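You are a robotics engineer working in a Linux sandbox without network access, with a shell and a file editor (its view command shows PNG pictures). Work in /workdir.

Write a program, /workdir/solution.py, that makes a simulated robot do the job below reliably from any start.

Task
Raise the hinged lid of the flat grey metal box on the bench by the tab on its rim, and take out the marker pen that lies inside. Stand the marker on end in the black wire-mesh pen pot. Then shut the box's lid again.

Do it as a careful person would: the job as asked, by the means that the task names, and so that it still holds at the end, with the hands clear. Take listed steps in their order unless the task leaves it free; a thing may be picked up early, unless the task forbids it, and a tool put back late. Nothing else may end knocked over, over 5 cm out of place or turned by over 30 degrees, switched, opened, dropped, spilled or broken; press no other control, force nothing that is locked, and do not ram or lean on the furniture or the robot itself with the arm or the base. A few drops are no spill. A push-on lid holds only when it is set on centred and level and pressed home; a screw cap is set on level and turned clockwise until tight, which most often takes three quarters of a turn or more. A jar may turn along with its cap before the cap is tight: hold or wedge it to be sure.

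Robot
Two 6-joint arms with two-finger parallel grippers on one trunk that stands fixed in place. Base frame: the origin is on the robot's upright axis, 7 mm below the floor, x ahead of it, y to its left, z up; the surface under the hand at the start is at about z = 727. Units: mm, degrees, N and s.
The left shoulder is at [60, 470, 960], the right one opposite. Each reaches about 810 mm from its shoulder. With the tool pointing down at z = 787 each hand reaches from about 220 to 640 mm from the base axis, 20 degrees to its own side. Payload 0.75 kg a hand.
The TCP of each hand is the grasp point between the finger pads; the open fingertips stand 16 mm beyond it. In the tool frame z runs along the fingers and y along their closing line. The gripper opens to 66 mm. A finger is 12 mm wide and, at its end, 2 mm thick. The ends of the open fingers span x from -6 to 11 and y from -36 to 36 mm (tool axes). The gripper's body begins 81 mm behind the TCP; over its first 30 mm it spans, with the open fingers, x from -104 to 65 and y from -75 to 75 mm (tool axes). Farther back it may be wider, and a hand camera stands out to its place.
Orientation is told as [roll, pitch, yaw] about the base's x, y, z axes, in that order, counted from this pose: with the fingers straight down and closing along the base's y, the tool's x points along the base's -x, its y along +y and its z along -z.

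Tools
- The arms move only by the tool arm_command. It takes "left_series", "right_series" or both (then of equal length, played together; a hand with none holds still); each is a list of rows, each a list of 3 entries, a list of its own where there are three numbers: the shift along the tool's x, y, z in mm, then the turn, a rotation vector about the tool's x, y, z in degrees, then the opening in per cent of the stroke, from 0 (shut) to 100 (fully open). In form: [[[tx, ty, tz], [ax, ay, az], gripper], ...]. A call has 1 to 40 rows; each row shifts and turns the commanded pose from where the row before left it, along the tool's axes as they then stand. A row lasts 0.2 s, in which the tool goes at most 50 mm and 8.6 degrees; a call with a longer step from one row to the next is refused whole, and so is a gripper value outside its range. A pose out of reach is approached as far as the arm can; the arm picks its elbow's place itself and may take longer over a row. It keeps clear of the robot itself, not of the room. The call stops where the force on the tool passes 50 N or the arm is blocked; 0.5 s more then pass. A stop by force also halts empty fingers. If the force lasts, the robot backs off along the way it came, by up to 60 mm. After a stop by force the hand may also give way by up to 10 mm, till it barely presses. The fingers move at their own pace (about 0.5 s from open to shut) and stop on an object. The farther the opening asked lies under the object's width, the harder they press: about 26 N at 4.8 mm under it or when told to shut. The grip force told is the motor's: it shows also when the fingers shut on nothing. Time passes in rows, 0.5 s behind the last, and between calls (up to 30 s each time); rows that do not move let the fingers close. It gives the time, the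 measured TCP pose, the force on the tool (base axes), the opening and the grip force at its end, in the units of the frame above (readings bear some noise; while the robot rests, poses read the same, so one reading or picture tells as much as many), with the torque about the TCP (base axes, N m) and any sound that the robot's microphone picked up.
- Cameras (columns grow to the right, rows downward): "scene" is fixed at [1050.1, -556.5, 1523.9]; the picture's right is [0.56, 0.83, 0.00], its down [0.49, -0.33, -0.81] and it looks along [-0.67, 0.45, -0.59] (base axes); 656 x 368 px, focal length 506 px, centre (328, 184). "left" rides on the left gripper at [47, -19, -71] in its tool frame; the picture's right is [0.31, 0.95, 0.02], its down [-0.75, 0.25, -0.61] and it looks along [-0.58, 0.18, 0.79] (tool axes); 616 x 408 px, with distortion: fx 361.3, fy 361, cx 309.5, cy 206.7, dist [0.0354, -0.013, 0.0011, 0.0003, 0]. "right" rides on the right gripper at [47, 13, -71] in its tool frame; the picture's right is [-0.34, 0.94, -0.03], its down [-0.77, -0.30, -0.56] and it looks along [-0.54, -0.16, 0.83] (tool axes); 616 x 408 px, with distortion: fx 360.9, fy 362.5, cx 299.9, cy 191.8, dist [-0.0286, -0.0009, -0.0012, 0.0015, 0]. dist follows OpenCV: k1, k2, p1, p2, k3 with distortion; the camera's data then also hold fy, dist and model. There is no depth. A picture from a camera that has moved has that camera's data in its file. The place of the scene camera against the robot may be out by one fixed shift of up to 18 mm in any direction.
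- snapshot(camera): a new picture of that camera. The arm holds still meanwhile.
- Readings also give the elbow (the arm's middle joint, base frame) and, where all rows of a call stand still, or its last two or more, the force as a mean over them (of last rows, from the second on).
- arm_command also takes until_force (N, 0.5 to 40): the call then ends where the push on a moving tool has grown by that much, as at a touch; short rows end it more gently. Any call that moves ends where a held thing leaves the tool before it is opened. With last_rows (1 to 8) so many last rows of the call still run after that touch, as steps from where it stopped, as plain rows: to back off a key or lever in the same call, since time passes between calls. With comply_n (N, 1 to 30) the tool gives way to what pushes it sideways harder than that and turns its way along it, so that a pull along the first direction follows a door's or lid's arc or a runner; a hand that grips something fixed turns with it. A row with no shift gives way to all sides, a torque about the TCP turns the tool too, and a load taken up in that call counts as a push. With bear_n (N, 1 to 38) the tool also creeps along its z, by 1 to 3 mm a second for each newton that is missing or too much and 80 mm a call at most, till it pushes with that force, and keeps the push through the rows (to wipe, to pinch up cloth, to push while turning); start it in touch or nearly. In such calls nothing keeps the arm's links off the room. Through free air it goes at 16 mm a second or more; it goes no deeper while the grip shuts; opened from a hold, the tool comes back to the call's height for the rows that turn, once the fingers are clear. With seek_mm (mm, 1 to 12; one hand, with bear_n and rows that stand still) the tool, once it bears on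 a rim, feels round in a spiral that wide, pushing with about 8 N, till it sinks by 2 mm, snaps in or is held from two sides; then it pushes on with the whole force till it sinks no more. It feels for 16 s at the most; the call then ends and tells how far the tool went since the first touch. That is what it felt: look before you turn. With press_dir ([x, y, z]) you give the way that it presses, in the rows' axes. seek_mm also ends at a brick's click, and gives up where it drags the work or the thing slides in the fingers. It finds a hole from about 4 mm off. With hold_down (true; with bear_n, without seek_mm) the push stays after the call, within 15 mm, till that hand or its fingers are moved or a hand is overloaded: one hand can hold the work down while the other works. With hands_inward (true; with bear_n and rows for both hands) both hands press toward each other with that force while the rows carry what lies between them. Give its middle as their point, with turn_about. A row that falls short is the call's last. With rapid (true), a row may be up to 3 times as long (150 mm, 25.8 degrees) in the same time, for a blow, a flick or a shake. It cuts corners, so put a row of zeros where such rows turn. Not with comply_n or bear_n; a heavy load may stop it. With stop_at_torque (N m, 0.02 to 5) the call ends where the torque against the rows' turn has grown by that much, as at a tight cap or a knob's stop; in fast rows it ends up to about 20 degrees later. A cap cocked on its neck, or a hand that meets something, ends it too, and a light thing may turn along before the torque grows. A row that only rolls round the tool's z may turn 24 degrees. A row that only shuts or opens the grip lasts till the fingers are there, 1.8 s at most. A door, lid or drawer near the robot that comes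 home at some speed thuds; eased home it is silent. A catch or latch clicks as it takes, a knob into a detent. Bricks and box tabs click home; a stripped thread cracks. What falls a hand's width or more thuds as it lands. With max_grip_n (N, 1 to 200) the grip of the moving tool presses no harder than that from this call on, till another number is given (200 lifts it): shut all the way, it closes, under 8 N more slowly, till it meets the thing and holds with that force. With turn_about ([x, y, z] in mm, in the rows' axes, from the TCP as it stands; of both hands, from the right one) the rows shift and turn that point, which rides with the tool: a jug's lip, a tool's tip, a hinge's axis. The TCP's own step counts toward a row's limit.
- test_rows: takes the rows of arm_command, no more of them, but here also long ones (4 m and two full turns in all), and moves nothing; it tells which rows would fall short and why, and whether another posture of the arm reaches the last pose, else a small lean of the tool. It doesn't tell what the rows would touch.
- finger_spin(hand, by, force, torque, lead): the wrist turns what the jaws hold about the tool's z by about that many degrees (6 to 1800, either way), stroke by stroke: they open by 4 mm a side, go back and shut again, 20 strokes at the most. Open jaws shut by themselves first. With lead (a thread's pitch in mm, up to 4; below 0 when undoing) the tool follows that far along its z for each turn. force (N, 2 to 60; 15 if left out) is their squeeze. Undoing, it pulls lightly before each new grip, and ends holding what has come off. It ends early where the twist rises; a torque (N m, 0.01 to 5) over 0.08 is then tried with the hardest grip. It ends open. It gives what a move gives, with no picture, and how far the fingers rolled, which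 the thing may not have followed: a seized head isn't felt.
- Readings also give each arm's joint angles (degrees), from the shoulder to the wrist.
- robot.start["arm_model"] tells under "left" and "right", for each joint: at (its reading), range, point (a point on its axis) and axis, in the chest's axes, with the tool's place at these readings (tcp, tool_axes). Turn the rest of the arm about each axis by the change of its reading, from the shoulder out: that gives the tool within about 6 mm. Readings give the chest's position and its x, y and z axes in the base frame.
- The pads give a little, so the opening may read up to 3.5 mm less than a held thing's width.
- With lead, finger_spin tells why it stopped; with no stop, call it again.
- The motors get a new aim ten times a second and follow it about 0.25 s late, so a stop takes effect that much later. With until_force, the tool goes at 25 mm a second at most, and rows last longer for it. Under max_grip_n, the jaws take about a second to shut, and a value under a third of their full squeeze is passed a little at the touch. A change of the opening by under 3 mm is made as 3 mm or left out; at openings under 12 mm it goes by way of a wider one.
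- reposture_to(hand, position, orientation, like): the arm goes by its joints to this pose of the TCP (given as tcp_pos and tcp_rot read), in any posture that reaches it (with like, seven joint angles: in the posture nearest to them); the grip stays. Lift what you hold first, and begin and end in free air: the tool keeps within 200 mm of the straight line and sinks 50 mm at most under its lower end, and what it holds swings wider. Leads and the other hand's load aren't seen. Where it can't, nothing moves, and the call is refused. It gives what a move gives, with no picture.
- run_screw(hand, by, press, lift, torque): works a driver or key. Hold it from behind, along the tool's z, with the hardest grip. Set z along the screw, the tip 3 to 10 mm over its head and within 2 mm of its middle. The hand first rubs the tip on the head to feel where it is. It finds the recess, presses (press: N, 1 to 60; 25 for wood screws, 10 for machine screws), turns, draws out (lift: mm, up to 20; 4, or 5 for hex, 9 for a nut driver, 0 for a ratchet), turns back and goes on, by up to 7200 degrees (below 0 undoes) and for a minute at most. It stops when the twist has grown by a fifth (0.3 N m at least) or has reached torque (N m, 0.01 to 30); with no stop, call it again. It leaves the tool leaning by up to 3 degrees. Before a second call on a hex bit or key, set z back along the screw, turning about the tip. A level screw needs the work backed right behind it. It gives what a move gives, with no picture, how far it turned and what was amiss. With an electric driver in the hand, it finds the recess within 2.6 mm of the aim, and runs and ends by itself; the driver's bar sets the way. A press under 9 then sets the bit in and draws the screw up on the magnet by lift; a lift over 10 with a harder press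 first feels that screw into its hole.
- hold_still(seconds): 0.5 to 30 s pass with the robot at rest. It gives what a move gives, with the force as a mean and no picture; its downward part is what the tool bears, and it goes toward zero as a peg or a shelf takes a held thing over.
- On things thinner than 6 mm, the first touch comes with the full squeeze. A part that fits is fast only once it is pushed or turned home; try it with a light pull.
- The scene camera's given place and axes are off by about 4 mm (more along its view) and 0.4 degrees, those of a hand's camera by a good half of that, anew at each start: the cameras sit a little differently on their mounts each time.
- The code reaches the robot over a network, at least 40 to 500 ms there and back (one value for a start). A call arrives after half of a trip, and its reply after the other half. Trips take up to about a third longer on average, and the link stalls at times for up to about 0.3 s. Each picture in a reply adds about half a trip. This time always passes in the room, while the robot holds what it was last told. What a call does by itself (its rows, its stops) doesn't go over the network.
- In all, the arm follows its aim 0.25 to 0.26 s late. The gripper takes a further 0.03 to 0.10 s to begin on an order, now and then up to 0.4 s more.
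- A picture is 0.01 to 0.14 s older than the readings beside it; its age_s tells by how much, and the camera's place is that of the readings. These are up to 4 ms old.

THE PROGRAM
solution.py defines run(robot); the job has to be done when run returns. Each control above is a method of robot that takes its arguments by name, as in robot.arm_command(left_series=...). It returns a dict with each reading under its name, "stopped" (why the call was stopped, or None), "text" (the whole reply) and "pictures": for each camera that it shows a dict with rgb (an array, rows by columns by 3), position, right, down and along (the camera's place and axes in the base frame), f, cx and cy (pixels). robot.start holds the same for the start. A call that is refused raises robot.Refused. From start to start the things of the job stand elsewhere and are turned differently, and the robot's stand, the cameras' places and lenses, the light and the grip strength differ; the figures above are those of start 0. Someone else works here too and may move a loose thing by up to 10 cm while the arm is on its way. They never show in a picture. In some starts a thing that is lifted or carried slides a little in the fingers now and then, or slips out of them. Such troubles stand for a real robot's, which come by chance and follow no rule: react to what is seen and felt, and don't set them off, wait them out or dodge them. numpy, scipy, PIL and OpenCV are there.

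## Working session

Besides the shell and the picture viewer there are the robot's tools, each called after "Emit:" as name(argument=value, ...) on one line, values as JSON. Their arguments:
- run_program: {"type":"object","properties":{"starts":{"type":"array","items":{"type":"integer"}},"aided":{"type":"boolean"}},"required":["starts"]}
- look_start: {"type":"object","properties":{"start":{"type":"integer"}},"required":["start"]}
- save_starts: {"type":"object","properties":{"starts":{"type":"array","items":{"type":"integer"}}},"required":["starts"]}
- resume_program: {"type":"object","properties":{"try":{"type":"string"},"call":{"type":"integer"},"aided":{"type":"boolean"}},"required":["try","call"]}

Start 0 reads:
time_s: 0.0
left_tcp_pos: [340.3, 97.0, 974.5]
left_tcp_rot: [0.7, 0.5, -0.1]
left_ft_force: [-0.1, -1.0, 0.7]
left_wrist_torque: [0.05, 0.03, 0.01]
left_grip_width: 65.9
left_finger_force: 0.1
left_joint angles: [53.1, 23.0, 0.0, 74.4, 0.0, 83.5, 53.0]
left_elbow: [163.1, 332.1, 1212.9]
right_tcp_pos: [316.5, -158.8, 1028.3]
right_tcp_rot: [-0.6, 0.4, 0.0]
right_ft_force: [-0.7, 0.2, 0.2]
right_wrist_torque: [0.02, -0.02, 0.01]
right_grip_width: 65.9
right_finger_force: 0.0
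right_joint angles: [50.5, 9.2, 0.0, 84.4, 0.0, 87.2, 50.4]
right_elbow: [128.1, -388.1, 1247.1]
chest position: [-0.0, -0.0, 959.8]
chest axes: [[1.0, 0.0, 0.0], [0.0, 1.0, 0.0], [0.0, 0.0, 1.0]]
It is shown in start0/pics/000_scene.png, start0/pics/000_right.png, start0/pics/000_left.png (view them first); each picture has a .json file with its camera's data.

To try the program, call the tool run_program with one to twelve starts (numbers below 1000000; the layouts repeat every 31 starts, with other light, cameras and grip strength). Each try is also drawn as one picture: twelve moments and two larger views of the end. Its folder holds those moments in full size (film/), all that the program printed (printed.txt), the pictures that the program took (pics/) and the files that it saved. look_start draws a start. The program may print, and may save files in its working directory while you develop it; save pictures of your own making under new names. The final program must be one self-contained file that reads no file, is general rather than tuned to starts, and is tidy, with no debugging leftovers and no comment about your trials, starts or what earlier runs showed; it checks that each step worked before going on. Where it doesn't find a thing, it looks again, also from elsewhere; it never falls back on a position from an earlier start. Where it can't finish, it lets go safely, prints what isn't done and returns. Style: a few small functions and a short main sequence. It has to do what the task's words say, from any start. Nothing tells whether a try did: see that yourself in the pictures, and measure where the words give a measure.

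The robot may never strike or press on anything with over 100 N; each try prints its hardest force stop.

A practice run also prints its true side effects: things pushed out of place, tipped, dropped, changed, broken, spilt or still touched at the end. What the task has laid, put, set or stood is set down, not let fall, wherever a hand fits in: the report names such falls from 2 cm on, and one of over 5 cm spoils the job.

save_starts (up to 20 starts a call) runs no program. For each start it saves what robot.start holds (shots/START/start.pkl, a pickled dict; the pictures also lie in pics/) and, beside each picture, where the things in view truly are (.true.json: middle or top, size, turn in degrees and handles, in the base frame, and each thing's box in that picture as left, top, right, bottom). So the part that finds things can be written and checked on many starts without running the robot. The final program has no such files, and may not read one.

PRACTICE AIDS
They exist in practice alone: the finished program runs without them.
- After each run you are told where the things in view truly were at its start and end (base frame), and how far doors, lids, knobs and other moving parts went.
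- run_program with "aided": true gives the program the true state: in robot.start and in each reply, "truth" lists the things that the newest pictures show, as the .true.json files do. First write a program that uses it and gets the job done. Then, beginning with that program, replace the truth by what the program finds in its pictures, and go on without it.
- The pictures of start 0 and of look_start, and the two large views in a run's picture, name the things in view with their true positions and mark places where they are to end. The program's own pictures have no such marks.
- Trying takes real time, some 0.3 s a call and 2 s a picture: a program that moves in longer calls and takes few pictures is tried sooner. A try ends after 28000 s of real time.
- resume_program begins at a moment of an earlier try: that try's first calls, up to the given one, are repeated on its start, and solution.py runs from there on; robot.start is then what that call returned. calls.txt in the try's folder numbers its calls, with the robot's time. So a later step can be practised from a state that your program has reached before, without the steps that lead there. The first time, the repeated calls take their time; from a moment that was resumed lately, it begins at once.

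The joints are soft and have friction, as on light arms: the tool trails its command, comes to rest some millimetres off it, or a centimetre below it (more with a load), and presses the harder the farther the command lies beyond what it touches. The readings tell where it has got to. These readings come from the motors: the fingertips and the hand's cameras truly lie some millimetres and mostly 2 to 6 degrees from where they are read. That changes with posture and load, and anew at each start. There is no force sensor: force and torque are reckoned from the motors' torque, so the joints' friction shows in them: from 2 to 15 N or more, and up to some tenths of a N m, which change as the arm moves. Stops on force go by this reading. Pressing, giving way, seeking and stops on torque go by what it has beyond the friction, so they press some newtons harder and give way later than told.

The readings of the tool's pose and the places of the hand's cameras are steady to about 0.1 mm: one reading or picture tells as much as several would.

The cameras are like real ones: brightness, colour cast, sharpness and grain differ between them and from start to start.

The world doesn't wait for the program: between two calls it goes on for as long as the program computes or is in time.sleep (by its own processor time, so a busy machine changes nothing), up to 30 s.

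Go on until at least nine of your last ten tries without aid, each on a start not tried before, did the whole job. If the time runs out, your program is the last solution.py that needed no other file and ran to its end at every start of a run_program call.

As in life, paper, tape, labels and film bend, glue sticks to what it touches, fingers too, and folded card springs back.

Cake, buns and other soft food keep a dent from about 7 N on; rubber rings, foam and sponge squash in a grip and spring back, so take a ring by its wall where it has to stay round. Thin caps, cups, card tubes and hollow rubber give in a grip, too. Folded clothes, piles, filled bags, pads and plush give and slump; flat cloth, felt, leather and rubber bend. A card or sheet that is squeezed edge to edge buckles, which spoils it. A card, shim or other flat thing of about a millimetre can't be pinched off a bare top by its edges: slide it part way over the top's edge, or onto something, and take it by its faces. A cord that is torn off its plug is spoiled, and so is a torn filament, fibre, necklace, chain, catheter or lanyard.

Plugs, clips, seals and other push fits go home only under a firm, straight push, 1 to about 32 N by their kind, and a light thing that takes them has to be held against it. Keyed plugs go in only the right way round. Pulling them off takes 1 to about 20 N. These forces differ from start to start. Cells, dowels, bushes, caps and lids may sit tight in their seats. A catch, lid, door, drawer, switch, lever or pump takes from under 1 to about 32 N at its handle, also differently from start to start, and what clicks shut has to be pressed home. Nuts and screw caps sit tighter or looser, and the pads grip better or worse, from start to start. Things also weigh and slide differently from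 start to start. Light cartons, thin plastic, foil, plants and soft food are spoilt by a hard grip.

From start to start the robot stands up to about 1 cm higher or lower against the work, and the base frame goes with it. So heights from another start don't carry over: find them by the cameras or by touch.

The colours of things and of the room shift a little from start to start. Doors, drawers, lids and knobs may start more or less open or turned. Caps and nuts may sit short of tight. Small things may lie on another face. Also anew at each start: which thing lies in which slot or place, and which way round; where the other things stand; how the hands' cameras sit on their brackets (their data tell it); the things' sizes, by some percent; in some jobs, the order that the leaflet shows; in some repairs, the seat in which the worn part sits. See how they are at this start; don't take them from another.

```bash
cd /workdir; ls -laR . | head -50; cat start0/pics/*.json; nproc; python3 -c "import cv2, scipy, numpy; print(cv2.__version__, scipy.__version__, numpy.__version__)"
```

```text
.:
total 16
drwxr-xr-x  4 agent agent 4096 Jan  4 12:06 .
drwxr-xr-x 22 root  root  4096 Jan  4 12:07 ..
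drwxr-xr-x  2 agent agent 4096 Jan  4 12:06 pics
drwxr-xr-x  3 agent agent 4096 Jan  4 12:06 start0

./pics:
total 8
drwxr-xr-x 2 agent agent 4096 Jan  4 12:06 .
drwxr-xr-x 4 agent agent 4096 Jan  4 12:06 ..

./start0:
total 12
drwxr-xr-x 3 agent agent 4096 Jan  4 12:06 .
drwxr-xr-x 4 agent agent 4096 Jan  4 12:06 ..
drwxr-xr-x 2 agent agent 4096 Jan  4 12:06 pics

./start0/pics:
total 1060
drwxr-xr-x 2 agent agent   4096 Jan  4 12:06 .
drwxr-xr-x 3 agent agent   4096 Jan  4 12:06 ..
-rw-r--r-- 1 agent agent    273 Jan  1  1970 000_left.json
-rw-r--r-- 1 agent agent 295331 Jan  1  1970 000_left.png
-rw-r--r-- 1 agent agent    276 Jan  1  1970 000_right.json
-rw-r--r-- 1 agent agent 350135 Jan  1  1970 000_right.png
-rw-r--r-- 1 agent agent    195 Jan  1  1970 000_scene.json
-rw-r--r-- 1 agent agent 413161 Jan  1  1970 000_scene.png
{"position": [295.2, 76.7, 1045.6], "right": [-0.3079, 0.9515, -0.0027], "down": [0.7566, 0.2465, 0.6057], "along": [0.5769, 0.1844, -0.7957], "f": 361.3, "cx": 309.5, "cy": 206.7, "fy": 361.0, "dist": [0.0354, -0.013, 0.0011, 0.0003, 0], "model": "radial", "age_s": 0.043}{"position": [270.1, -145.9, 1099.0], "right": [0.3348, 0.9421, 0.0207], "down": [0.7794, -0.2892, 0.5559], "along": [0.5296, -0.1699, -0.831], "f": 360.9, "cx": 299.9, "cy": 191.8, "fy": 362.5, "dist": [-0.0286, -0.0009, -0.0012, 0.0015, 0], "model": "radial", "age_s": 0.03}{"position": [1050.1, -556.5, 1523.9], "right": [0.5578, 0.83, 0.0], "down": [0.4862, -0.3267, -0.8105], "along": [-0.6727, 0.4521, -0.5858], "f": 505.5, "cx": 328.0, "cy": 184.0, "age_s": 0.031}2
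4.12.0 1.16.1 2.3.5
```

View /workdir/start0/pics/000_scene.png

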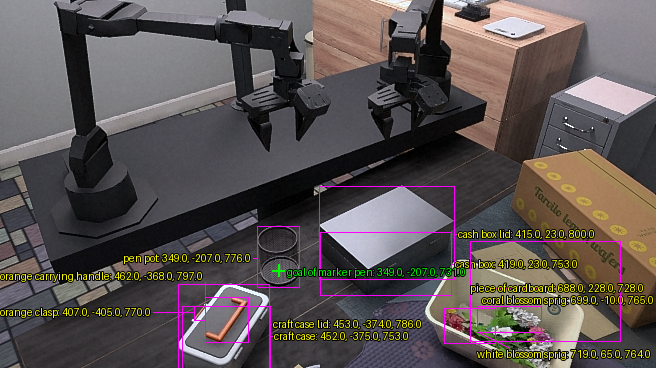

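View /workdir/start0/pics/000_right.png

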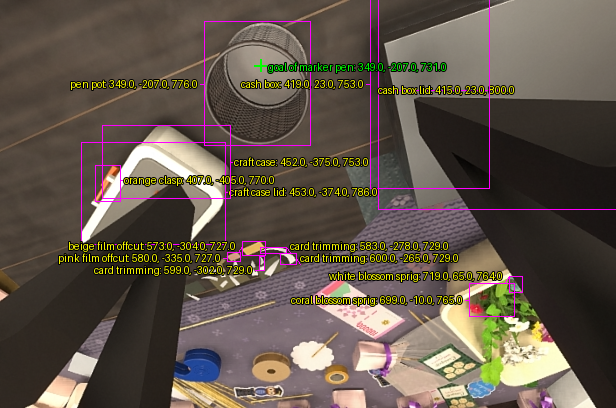

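View /workdir/start0/pics/000_left.png

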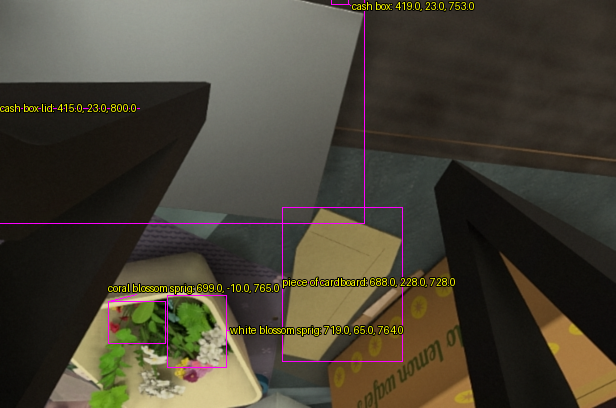

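Emit:
save_starts(starts=[0,1,2,3,4,5,6,7,8,9,10,11,12,13,14,15,16,17,18,19])

```text
shots/0: start.pkl, pics/000_scene.true.json, pics/000_right.true.json, pics/000_left.true.json
shots/1: start.pkl, pics/000_scene.true.json, pics/000_right.true.json, pics/000_left.true.json
shots/2: start.pkl, pics/000_scene.true.json, pics/000_right.true.json, pics/000_left.true.json
shots/3: start.pkl, pics/000_scene.true.json, pics/000_right.true.json, pics/000_left.true.json
shots/4: start.pkl, pics/000_scene.true.json, pics/000_right.true.json, pics/000_left.true.json
shots/5: start.pkl, pics/000_scene.true.json, pics/000_right.true.json, pics/000_left.true.json
shots/6: start.pkl, pics/000_scene.true.json, pics/000_right.true.json, pics/000_left.true.json
shots/7: start.pkl, pics/000_scene.true.json, pics/000_right.true.json, pics/000_left.true.json
shots/8: start.pkl, pics/000_scene.true.json, pics/000_right.true.json, pics/000_left.true.json
shots/9: start.pkl, pics/000_scene.true.json, pics/000_right.true.json, pics/000_left.true.json
shots/10: start.pkl, pics/000_scene.true.json, pics/000_right.true.json, pics/000_left.true.json
shots/11: start.pkl, pics/000_scene.true.json, pics/000_right.true.json, pics/000_left.true.json
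shots/12: start.pkl, pics/000_scene.true.json, pics/000_right.true.json, pics/000_left.true.json
shots/13: start.pkl, pics/000_scene.true.json, pics/000_right.true.json, pics/000_left.true.json
shots/14: start.pkl, pics/000_scene.true.json, pics/000_right.true.json, pics/000_left.true.json
shots/15: start.pkl, pics/000_scene.true.json, pics/000_right.true.json, pics/000_left.true.json
shots/16: start.pkl, pics/000_scene.true.json, pics/000_right.true.json, pics/000_left.true.json
shots/17: start.pkl, pics/000_scene.true.json, pics/000_right.true.json, pics/000_left.true.json
shots/18: start.pkl, pics/000_scene.true.json, pics/000_right.true.json, pics/000_left.true.json
shots/19: start.pkl, pics/000_scene.true.json, pics/000_right.true.json, pics/000_left.true.json
```

```bash
cd /workdir; ls -R shots/0; cat shots/0/pics/*scene.true.json; python3 -c "
import pickle
s=pickle.load(open('shots/0/start.pkl','rb'))
for k,v in s.items():
    if k!='pictures': print(k,repr(v))
for k,v in s['pictures'].items():
    print(k,{a:(b if a!='rgb' else b.shape) for a,b in v.items()})
"
```

```text
shots/0:
pics
start.pkl

shots/0/pics:
000_left.json
000_left.png
000_left.true.json
000_right.json
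000_right.png
000_right.true.json
000_scene.json
000_scene.png
000_scene.true.json
{"time_s": 0.0, "things": [{"name": "cash box lid", "centre": [415.0, 23.0, 800.0], "moves": "turns", "axis": [-0.05, 1.0, 0.0], "pivot": [503.0, 27.0, 779.0], "now": -0.0, "shut_open": [0.0, 105.0], "box": [319, 186, 454, 279]}, {"name": "pen pot", "top": [349.0, -207.0, 731.0], "size": [55.0, 55.0], "yaw": -8.0}, {"name": "cash box", "centre": [419.0, 23.0, 753.0], "size": [245.0, 165.0, 52.0], "yaw": -87.0, "tilt": 0, "foot_top_z": [727.0, 779.0], "box": [320, 232, 451, 295]}, {"name": "pen pot", "centre": [349.0, -207.0, 776.0], "size": [80.0, 80.0, 98.0], "yaw": -8.0, "tilt": 0, "foot_top_z": [727.0, 825.0], "box": [257, 226, 299, 287]}, {"name": "orange carrying handle", "centre": [462.0, -368.0, 797.0], "moves": "turns", "axis": [0.56, -0.83, 0.0], "pivot": [447.0, -378.0, 797.0], "now": -0.0, "shut_open": [0.0, 95.0], "box": [205, 297, 248, 342]}, {"name": "craft case lid", "centre": [453.0, -374.0, 786.0], "moves": "turns", "axis": [-0.56, 0.83, 0.0], "pivot": [496.0, -345.0, 779.0], "now": -0.0, "shut_open": [0.0, 112.0], "box": [178, 284, 269, 368]}, {"name": "orange clasp", "centre": [407.0, -405.0, 770.0], "moves": "turns", "axis": [-0.56, 0.83, 0.0], "pivot": [407.0, -404.0, 784.0], "now": -0.0, "shut_open": [0.0, 80.0], "box": [194, 306, 205, 320]}, {"name": "craft case", "centre": [452.0, -375.0, 753.0], "size": [160.0, 102.0, 52.0], "yaw": -56.0, "tilt": 0, "foot_top_z": [727.0, 779.0], "box": [182, 306, 270, 368]}, {"name": "card trimming", "centre": [583.0, -278.0, 729.0], "size": [35.0, 7.0, 6.0], "yaw": 71.0, "tilt": 16, "foot_top_z": [724.0, 733.0]}, {"name": "beige film offcut", "centre": [573.0, -304.0, 727.0], "corners": [[583.0, -317.0, 727.0], [577.0, -288.0, 727.0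], [564.0, -291.0, 727.0], [570.0, -320.0, 727.0]], "top_z": 727.0, "own_corners": [[564.0, -291.0, 727.0], [570.0, -320.0, 727.0], [583.0, -317.0, 727.0], [577.0, -288.0, 727.0]], "lies_open": 1.0}, {"name": "coral blossom sprig", "centre": [699.0, -10.0, 765.0], "size": [107.0, 71.0, 28.0], "yaw": -11.0, "tilt": 7, "foot_top_z": [744.0, 786.0], "box": [444, 308, 495, 343]}, {"name": "card trimming", "centre": [600.0, -265.0, 729.0], "size": [27.0, 14.0, 7.0], "yaw": 36.0, "tilt": 7, "foot_top_z": [724.0, 734.0]}, {"name": "piece of cardboard", "centre": [688.0, 228.0, 728.0], "size": [129.0, 309.0, 3.0], "yaw": -89.0, "tilt": 0, "foot_top_z": [727.0, 730.0], "box": [470, 241, 620, 341]}, {"name": "white blossom sprig", "centre": [719.0, 65.0, 764.0], "size": [110.0, 70.0, 32.0], "yaw": 57.0, "tilt": 23, "foot_top_z": [724.0, 805.0], "box": [477, 306, 541, 332]}, {"name": "pink film offcut", "centre": [580.0, -335.0, 727.0], "corners": [[587.0, -342.0, 727.0], [583.0, -326.0, 727.0], [573.0, -328.0, 727.0], [576.0, -344.0, 727.0]], "top_z": 727.0, "own_corners": [[573.0, -328.0, 727.0], [576.0, -344.0, 727.0], [587.0, -342.0, 727.0], [583.0, -326.0, 727.0]], "lies_open": 1.0}, {"name": "card trimming", "centre": [599.0, -302.0, 729.0], "size": [29.0, 8.0, 4.0], "yaw": -15.0, "tilt": 5, "foot_top_z": [725.0, 732.0]}]}stopped None
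text 'time_s: 0.0\nleft_tcp_pos: [340.3, 97.0, 974.5]\nleft_tcp_rot: [0.7, 0.5, -0.1]\nleft_ft_force: [-0.1, -1.0, 0.7]\nleft_wrist_torque: [0.05, 0.03, 0.01]\nleft_grip_width: 65.9\nleft_finger_force: 0.1\nleft_joint angles: [53.1, 23.0, 0.0, 74.4, 0.0, 83.5, 53.0]\nleft_elbow: [163.1, 332.1, 1212.9]\nright_tcp_pos: [316.5, -158.8, 1028.3]\nright_tcp_rot: [-0.6, 0.4, 0.0]\nright_ft_force: [-0.7, 0.2, 0.2]\nright_wrist_torque: [0.02, -0.02, 0.01]\nright_grip_width: 65.9\nright_finger_force: 0.0\nright_joint angles: [50.5, 9.2, 0.0, 84.4, 0.0, 87.2, 50.4]\nright_elbow: [128.1, -388.1, 1247.1]\nchest position: [-0.0, -0.0, 959.8]\nchest axes: [[1.0, 0.0, 0.0], [0.0, 1.0, 0.0], [0.0, 0.0, 1.0]]'
time_s 0.0
left_tcp_pos [340.3, 97.0, 974.5]
left_tcp_rot [0.7, 0.5, -0.1]
left_ft_force [-0.1, -1.0, 0.7]
left_wrist_torque [0.05, 0.03, 0.01]
left_grip_width 65.9
left_finger_force 0.1
left_joint angles [53.1, 23.0, 0.0, 74.4, 0.0, 83.5, 53.0]
left_elbow [163.1, 332.1, 1212.9]
right_tcp_pos [316.5, -158.8, 1028.3]
right_tcp_rot [-0.6, 0.4, 0.0]
right_ft_force [-0.7, 0.2, 0.2]
right_wrist_torque [0.02, -0.02, 0.01]
right_grip_width 65.9
right_finger_force 0.0
right_joint angles [50.5, 9.2, 0.0, 84.4, 0.0, 87.2, 50.4]
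right_elbow [128.1, -388.1, 1247.1]
chest position [-0.0, -0.0, 959.8]
chest axes [[1.0, 0.0, 0.0], [0.0, 1.0, 0.0], [0.0, 0.0, 1.0]]
arm_model {'left': {'at': [53.1, 23.02, 0.01, 74.36, -0.04, 83.49, 52.98], 'range': [[-175.0, 175.0], [-104.0, 70.0], [0.0, 0.0], [2.0, 178.0], [-175.0, 175.0], [-105.0, 126.0], [-175.0, 175.0]], 'point': [[60.0, 470.0, -48.0], [60.0, 470.0, 0.0], [60.0, 470.0, 0.0], [163.4, 332.3, 252.8], [282.4, 173.7, 227.1], [342.0, 94.4, 214.2], [341.1, 95.8, 109.5]], 'axis': [[0.0, 0.0, -1.0], [0.7997, 0.6004, 0.0], [0.0, 0.0, 0.0], [0.7997, 0.6004, 0.0], [-0.5955, 0.793, 0.1286], [0.7997, 0.6004, 0.0006], [0.0087, -0.0127, 0.9999]], 'slides': [False, False, False, False, False, False, False], 'tcp': [340.3, 97.0, 14.5], 'tool_axes': [[-1.0, 0.0014, 0.0079], [0.0015, 0.9999, 0.0126], [-0.0079, 0.0126, -0.9999]]}, 'right': {'at': [50.52, 9.18, 0.0, 84.4, -0.04, 87.22, 50.43], 'range': [[-175.0, 175.0], [-104.0, 70.0], [0.0, 0.0], [2.0, 178.0], [-175.0, 175.0], [-105.0, 126.0], [-175.0, 175.0]], 'point': [[60.0, -470.0, -48.1], [60.0, -470.0, 0.0], [60.0, -470.0, 0.0], [127.8, -387.7, 286.7], [254.7, -233.6, 274.2], [318.2, -156.6, 267.9], [317.3, -157.8, 163.2]], 'axis': [[0.0, 0.0, 1.0], [-0.7719, 0.6358, 0.0], [0.0, 0.0, 0.0], [-0.7719, 0.6358, 0.0], [0.6346, 0.7703, -0.0625], [-0.7719, 0.6358, -0.0007], [-0.0084, -0.0113, -0.9999]], 'slides': [False, False, False, False, False, False, False], 'tcp': [316.6, -158.8, 68.2], 'tool_axes': [[-1.0, -0.0008, 0.0076], [-0.0009, 0.9999, -0.0113], [-0.0076, -0.0113, -0.9999]]}}
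scene {'position': array([1050.1, -556.5, 1523.9]), 'right': array([0.5578, 0.83  , 0.    ]), 'down': array([ 0.4862, -0.3267, -0.8105]), 'along': array([-0.6727,  0.4521, -0.5858]), 'f': 505.5, 'cx': 328.0, 'cy': 184.0, 'age_s': 0.031, 'rgb': (368, 656, 3)}
right {'position': array([ 270.1, -145.9, 1099. ]), 'right': array([0.3348, 0.9421, 0.0207]), 'down': array([ 0.7794, -0.2892,  0.5559]), 'along': array([ 0.5296, -0.1699, -0.831 ]), 'f': 360.9, 'cx': 299.9, 'cy': 191.8, 'fy': 362.5, 'dist': array([-0.0286, -0.0009, -0.0012,  0.0015,  0.    ]), 'model': 'radial', 'age_s': 0.03, 'rgb': (408, 616, 3)}
left {'position': array([ 295.2,   76.7, 1045.6]), 'right': array([-0.3079,  0.9515, -0.0027]), 'down': array([0.7566, 0.2465, 0.6057]), 'along': array([ 0.5769,  0.1844, -0.7957]), 'f': 361.3, 'cx': 309.5, 'cy': 206.7, 'fy': 361.0, 'dist': array([ 0.0354, -0.013 ,  0.0011,  0.0003,  0.    ]), 'model': 'radial', 'age_s': 0.043, 'rgb': (408, 616, 3)}
```

Emit:
save_starts(starts=[20,21,22,23,24,25,26,27,28,29,30,31,32,33,34,35,36,37,38,39])

```text
shots/20: start.pkl, pics/000_scene.true.json, pics/000_right.true.json, pics/000_left.true.json
shots/21: start.pkl, pics/000_scene.true.json, pics/000_right.true.json, pics/000_left.true.json
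shots/22: start.pkl, pics/000_scene.true.json, pics/000_right.true.json, pics/000_left.true.json
shots/23: start.pkl, pics/000_scene.true.json, pics/000_right.true.json, pics/000_left.true.json
shots/24: start.pkl, pics/000_scene.true.json, pics/000_right.true.json, pics/000_left.true.json
shots/25: start.pkl, pics/000_scene.true.json, pics/000_right.true.json, pics/000_left.true.json
shots/26: start.pkl, pics/000_scene.true.json, pics/000_right.true.json, pics/000_left.true.json
shots/27: start.pkl, pics/000_scene.true.json, pics/000_right.true.json, pics/000_left.true.json
shots/28: start.pkl, pics/000_scene.true.json, pics/000_right.true.json, pics/000_left.true.json
shots/29: start.pkl, pics/000_scene.true.json, pics/000_right.true.json, pics/000_left.true.json
shots/30: start.pkl, pics/000_scene.true.json, pics/000_right.true.json, pics/000_left.true.json
shots/31: start.pkl, pics/000_scene.true.json, pics/000_right.true.json, pics/000_left.true.json
shots/32: start.pkl, pics/000_scene.true.json, pics/000_right.true.json, pics/000_left.true.json
shots/33: start.pkl, pics/000_scene.true.json, pics/000_right.true.json, pics/000_left.true.json
shots/34: start.pkl, pics/000_scene.true.json, pics/000_right.true.json, pics/000_left.true.json
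shots/35: start.pkl, pics/000_scene.true.json, pics/000_right.true.json, pics/000_left.true.json
shots/36: start.pkl, pics/000_scene.true.json, pics/000_right.true.json, pics/000_left.true.json
shots/37: start.pkl, pics/000_scene.true.json, pics/000_right.true.json, pics/000_left.true.json
shots/38: start.pkl, pics/000_scene.true.json, pics/000_right.true.json, pics/000_left.true.json
shots/39: start.pkl, pics/000_scene.true.json, pics/000_right.true.json, pics/000_left.true.json
```

```bash
cd /workdir; mkdir -p dev view; cat > dev/summ.py <<'E'
import pickle, json, glob, numpy as np, cv2, sys
ids=sorted(int(p.split('/')[1]) for p in glob.glob('shots/*'))
for i in ids:
    s=pickle.load(open(f'shots/{i}/start.pkl','rb'))
    t=json.load(open(f'shots/{i}/pics/000_scene.true.json'))['things']
    o=[]
    for x in t:
        if x['name']=='cash box lid': o.append(f"lid c{x['centre']} piv{x['pivot']} ax{x['axis'][:2]} now{x['now']} {x['shut_open']}")
        if x['name']=='cash box': o.append(f"box {x['centre']} {x['size']} yaw{x['yaw']} {x['foot_top_z']}")
        if x['name']=='pen pot' and 'centre' in x: o.append(f"pot {x['centre']} {x['size']}")
        if 'marker' in x['name']: o.append(str(x))
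    print(i,' | '.join(o).replace('.0,',',').replace('.0]',']'), s['pictures']['scene']['position'])
E
python3 dev/summ.py
```

```text
0 lid c[415, 23, 800] piv[503, 27, 779] ax[-0.05, 1] now-0.0 [0, 105] | box [419, 23, 753] [245, 165, 52] yaw-87.0 [727, 779] | pot [349, -207, 776] [80, 80, 98] [1050.1 -556.5 1523.9]
1 lid c[386, 14, 802] piv[473, 20, 782] ax[-0.06, 1] now-0.0 [0, 105] | box [390, 15, 755] [244, 164, 52] yaw-86.0 [729, 781] | pot [312, -215, 778] [80, 80, 98] [ 879.7  -66.8 1326.2]
2 lid c[398, 43, 785] piv[484, 56, 765] ax[-0.16, 0.99] now-0.0 [0, 105] | box [402, 43, 739] [242, 162, 51] yaw-81.0 [713, 764] | pot [302, -258, 762] [80, 80, 98] [ 740.6  388.2 1260.9]
3 lid c[380, 5, 788] piv[464, 19, 768] ax[-0.16, 0.99] now-0.0 [0, 105] | pot [389, -196, 766] [80, 80, 98] | box [383, 6, 742] [238, 160, 51] yaw-81.0 [717, 767] [ 819.5  274.  1254.9]
4 lid c[385, 90, 806] piv[478, 90, 785] ax[0, 1] now-0.0 [0, 105] | pot [399, -97, 779] [80, 80, 98] | box [389, 90, 757] [257, 173, 54] yaw-90.0 [730, 784] [ 869.2   16.4 1380.2]
5 lid c[378, 95, 782] piv[461, 106, 763] ax[-0.14, 0.99] now-0.0 [0, 105] | pot [338, -174, 762] [80, 80, 98] | box [382, 95, 737] [234, 157, 50] yaw-82.0 [713, 762] [ 835.2  -84.4 1348.3]
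6 lid c[395, -19, 787] piv[479, -18, 767] ax[-0.01, 1] now-0.0 [0, 105] | pot [376, -206, 766] [80, 80, 98] | box [398, -19, 742] [234, 157, 50] yaw-89.0 [717, 767] [ 759.3 -122.  1446.4]
7 lid c[420, 18, 801] piv[510, 17, 780] ax[0.01, 1] now-0.0 [0, 105] | pot [333, -219, 776] [80, 80, 98] | box [424, 18, 753] [250, 168, 53] yaw-91.0 [727, 780] [ 740.   -51.6 1511.7]
8 lid c[426, 60, 790] piv[512, 34, 769] ax[0.3, 0.96] now-0.0 [0, 105] | box [430, 59, 742] [249, 168, 53] yaw-107.0 [716, 769] | pot [326, -153, 765] [80, 80, 98] [ 726.6 -142.8 1492. ]
9 lid c[436, 94, 798] piv[526, 108, 776] ax[-0.15, 0.99] now-0.0 [0, 105] | pot [264, -112, 771] [80, 80, 98] | box [440, 95, 749] [254, 171, 54] yaw-81.0 [722, 776] [ 802.7  170.5 1447.1]
10 lid c[382, 25, 804] piv[475, 31, 783] ax[-0.07, 1] now-0.0 [0, 105] | box [386, 25, 755] [260, 175, 55] yaw-86.0 [727, 782] | pot [252, -333, 776] [80, 80, 98] [ 763.5  -68.9 1503.2]
11 lid c[410, -12, 795] piv[503, -23, 773] ax[0.12, 0.99] now-0.0 [0, 105] | pot [386, -222, 766] [80, 80, 98] | box [414, -12, 745] [261, 175, 55] yaw-97.0 [717, 772] [ -91.9 -433.  1379.2]
12 lid c[409, -26, 807] piv[504, -10, 785] ax[-0.16, 0.99] now-0.0 [0, 105] | box [413, -25, 756] [268, 180, 57] yaw-81.0 [728, 784] | pot [318, -370, 777] [80, 80, 98] [ 979.4  490.7 1500.8]
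13 lid c[399, 43, 799] piv[484, 25, 779] ax[0.21, 0.98] now-0.0 [0, 105] | box [403, 42, 753] [240, 161, 51] yaw-102.0 [728, 779] | pot [360, -224, 777] [80, 80, 98] [-179.4 -448.8 1317.7]
14 lid c[379, 45, 787] piv[471, 42, 765] ax[0.03, 1] now-0.0 [0, 105] | pot [403, -152, 760] [80, 80, 98] | box [383, 45, 738] [256, 172, 54] yaw-92.0 [711, 765] [ 911.9  -40.3 1312.3]
15 lid c[418, 71, 792] piv[505, 65, 771] ax[0.06, 1] now-0.0 [0, 105] | box [421, 71, 745] [245, 164, 52] yaw-94.0 [719, 771] | pot [305, -288, 768] [80, 80, 98] [ 712.1 -268.  1520.7]
16 lid c[423, -5, 788] piv[509, -25, 767] ax[0.22, 0.97] now-0.0 [0, 105] | box [427, -6, 740] [247, 166, 52] yaw-103.0 [714, 767] | pot [275, -313, 763] [80, 80, 98] [ 761.7 -551.  1292. ]
17 lid c[354, 27, 783] piv[440, 29, 763] ax[-0.02, 1] now-0.0 [0, 105] | pot [304, -280, 760] [80, 80, 98] | box [357, 27, 737] [241, 162, 51] yaw-89.0 [711, 762] [ 837.4 -248.  1327.5]
18 lid c[453, 41, 804] piv[546, 60, 782] ax[-0.21, 0.98] now-0.0 [0, 105] | pot [346, -248, 775] [80, 80, 98] | box [457, 42, 754] [263, 177, 56] yaw-78.0 [726, 782] [ 512.   382.  1500.7]
19 lid c[400, 38, 798] piv[492, 20, 776] ax[0.19, 0.98] now-0.0 [0, 105] | box [404, 37, 748] [259, 174, 55] yaw-101.0 [721, 776] | pot [271, -273, 770] [80, 80, 98] [ 835.1 -421.1 1278.9]
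20 lid c[420, 68, 787] piv[504, 60, 768] ax[0.1, 0.99] now-0.0 [0, 105] | pot [324, -206, 766] [80, 80, 98] | box [424, 68, 742] [234, 157, 50] yaw-96.0 [717, 767] [ 838.9 -500.7 1723.6]
21 lid c[431, 55, 798] piv[525, 64, 776] ax[-0.1, 1] now-0.0 [0, 105] | pot [269, -237, 769] [80, 80, 98] | box [435, 55, 748] [262, 176, 56] yaw-85.0 [720, 775] [ 792.2 -372.5 1418.9]
22 lid c[365, 145, 790] piv[448, 160, 771] ax[-0.17, 0.98] now-0.0 [0, 105] | pot [349, -157, 770] [80, 80, 98] | box [368, 146, 746] [234, 158, 50] yaw-80.0 [721, 770] [ 865.3  210.7 1289.4]
23 lid c[453, 69, 781] piv[536, 72, 761] ax[-0.04, 1] now-0.0 [0, 105] | pot [328, -233, 761] [80, 80, 98] | box [457, 69, 736] [231, 155, 49] yaw-88.0 [712, 761] [ 655.6  316.3 1457.7]
24 lid c[431, 131, 802] piv[519, 112, 781] ax[0.21, 0.98] now-0.0 [0, 105] | pot [363, -229, 776] [80, 80, 98] | box [435, 130, 753] [252, 169, 53] yaw-102.0 [727, 780] [ 715.  -283.4 1502.5]
25 lid c[392, -24, 787] piv[483, -43, 766] ax[0.2, 0.98] now-0.0 [0, 105] | pot [244, -241, 760] [80, 80, 98] | box [396, -25, 738] [258, 173, 55] yaw-102.0 [711, 765] [ 817.4 -224.1 1368.1]
26 lid c[411, -30, 788] piv[495, -47, 767] ax[0.2, 0.98] now-0.0 [0, 105] | pot [303, -194, 765] [80, 80, 98] | box [414, -31, 742] [241, 162, 51] yaw-101.0 [716, 767] [ -65.1 -435.4 1440.9]
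27 lid c[387, 11, 795] piv[480, 0, 773] ax[0.12, 0.99] now-0.0 [0, 105] | box [391, 10, 745] [260, 174, 55] yaw-97.0 [718, 773] | pot [277, -356, 767] [80, 80, 98] [ 589.9  415.6 1309. ]
28 lid c[426, -3, 798] piv[507, 21, 779] ax[-0.28, 0.96] now-0.0 [0, 105] | pot [333, -282, 777] [80, 80, 98] | box [429, -2, 753] [235, 158, 50] yaw-74.0 [728, 778] [ 656.8  280.1 1440.6]
29 lid c[417, -22, 797] piv[499, -46, 777] ax[0.28, 0.96] now-0.0 [0, 105] | pot [275, -371, 776] [80, 80, 98] | box [421, -23, 752] [236, 159, 50] yaw-106.0 [727, 777] [ 803.5 -349.7 1414.7]
30 lid c[428, 30, 809] piv[520, -3, 787] ax[0.35, 0.94] now-0.0 [0, 105] | box [432, 29, 758] [270, 182, 57] yaw-110.0 [729, 786] | pot [422, -258, 778] [80, 80, 98] [1053.8 -132.2 1755.2]
31 lid c[415, 23, 800] piv[503, 27, 779] ax[-0.05, 1] now-0.0 [0, 105] | pot [349, -207, 776] [80, 80, 98] | box [419, 23, 753] [245, 165, 52] yaw-87.0 [727, 779] [ 740.1  120.7 1468.5]
32 lid c[386, 14, 802] piv[473, 20, 782] ax[-0.06, 1] now-0.0 [0, 105] | pot [312, -215, 778] [80, 80, 98] | box [390, 15, 755] [244, 164, 52] yaw-86.0 [729, 781] [ -74.5 -399.2 1489.7]
33 lid c[398, 43, 785] piv[484, 56, 765] ax[-0.16, 0.99] now-0.0 [0, 105] | pot [302, -258, 762] [80, 80, 98] | box [402, 43, 739] [242, 162, 51] yaw-81.0 [713, 764] [ 701.9 -309.8 1464.3]
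34 lid c[380, 5, 788] piv[464, 19, 768] ax[-0.16, 0.99] now-0.0 [0, 105] | pot [389, -196, 766] [80, 80, 98] | box [383, 6, 742] [238, 160, 51] yaw-81.0 [717, 767] [ 817.1  266.  1265.2]
35 lid c[385, 90, 806] piv[478, 90, 785] ax[0, 1] now-0.0 [0, 105] | pot [399, -97, 779] [80, 80, 98] | box [389, 90, 757] [257, 173, 54] yaw-90.0 [730, 784] [ 955.1 -256.8 1731.1]
36 lid c[378, 95, 782] piv[461, 106, 763] ax[-0.14, 0.99] now-0.0 [0, 105] | pot [338, -174, 762] [80, 80, 98] | box [382, 95, 737] [234, 157, 50] yaw-82.0 [713, 762] [ 722.1  279.4 1396.2]
37 lid c[395, -19, 787] piv[479, -18, 767] ax[-0.01, 1] now-0.0 [0, 105] | pot [376, -206, 766] [80, 80, 98] | box [398, -19, 742] [234, 157, 50] yaw-89.0 [717, 767] [ 357.  -676.1 1270. ]
38 lid c[420, 18, 801] piv[510, 17, 780] ax[0.01, 1] now-0.0 [0, 105] | pot [333, -219, 776] [80, 80, 98] | box [424, 18, 753] [250, 168, 53] yaw-91.0 [727, 780] [-325.7 -645.2 1595.5]
39 lid c[426, 60, 790] piv[512, 34, 769] ax[0.3, 0.96] now-0.0 [0, 105] | pot [326, -153, 765] [80, 80, 98] | box [430, 59, 742] [249, 168, 53] yaw-107.0 [716, 769] [ 662.4 -470.3 1338.4]
```

```bash
cd /workdir; cat > dev/mont.py <<'E'
import pickle, numpy as np, cv2, sys
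def mont(ims, cols):
    h=max(i.shape[0] for i in ims); w=max(i.shape[1] for i in ims)
    rows=(len(ims)+cols-1)//cols
    out=np.zeros((rows*h,cols*w,3),np.uint8)
    for k,i in enumerate(ims):
        if i.ndim==2: i=np.dstack([i]*3)
        out[k//cols*h:k//cols*h+i.shape[0],k%cols*w:k%cols*w+i.shape[1]]=i
    return out
if __name__=='__main__':
    cam=sys.argv[1]; a,b=int(sys.argv[2]),int(sys.argv[3])
    ims=[]
    for i in range(a,b):
        s=pickle.load(open(f'shots/{i}/start.pkl','rb'))
        im=s['pictures'][cam]['rgb'][:,:,::-1].copy()
        cv2.putText(im,str(i),(5,20),0,0.7,(0,255,255),2)
        ims.append(im)
    cv2.imwrite(sys.argv[4],mont(ims,3))
E
python3 dev/mont.py scene 0 12 view/a.png; python3 dev/mont.py scene 12 24 view/b.png; python3 dev/mont.py scene 24 39 view/c.png;  python3 dev/mont.py right 0 12 view/d.png; python3 dev/mont.py left 0 12 view/e.png
```

```text
(no output)
```

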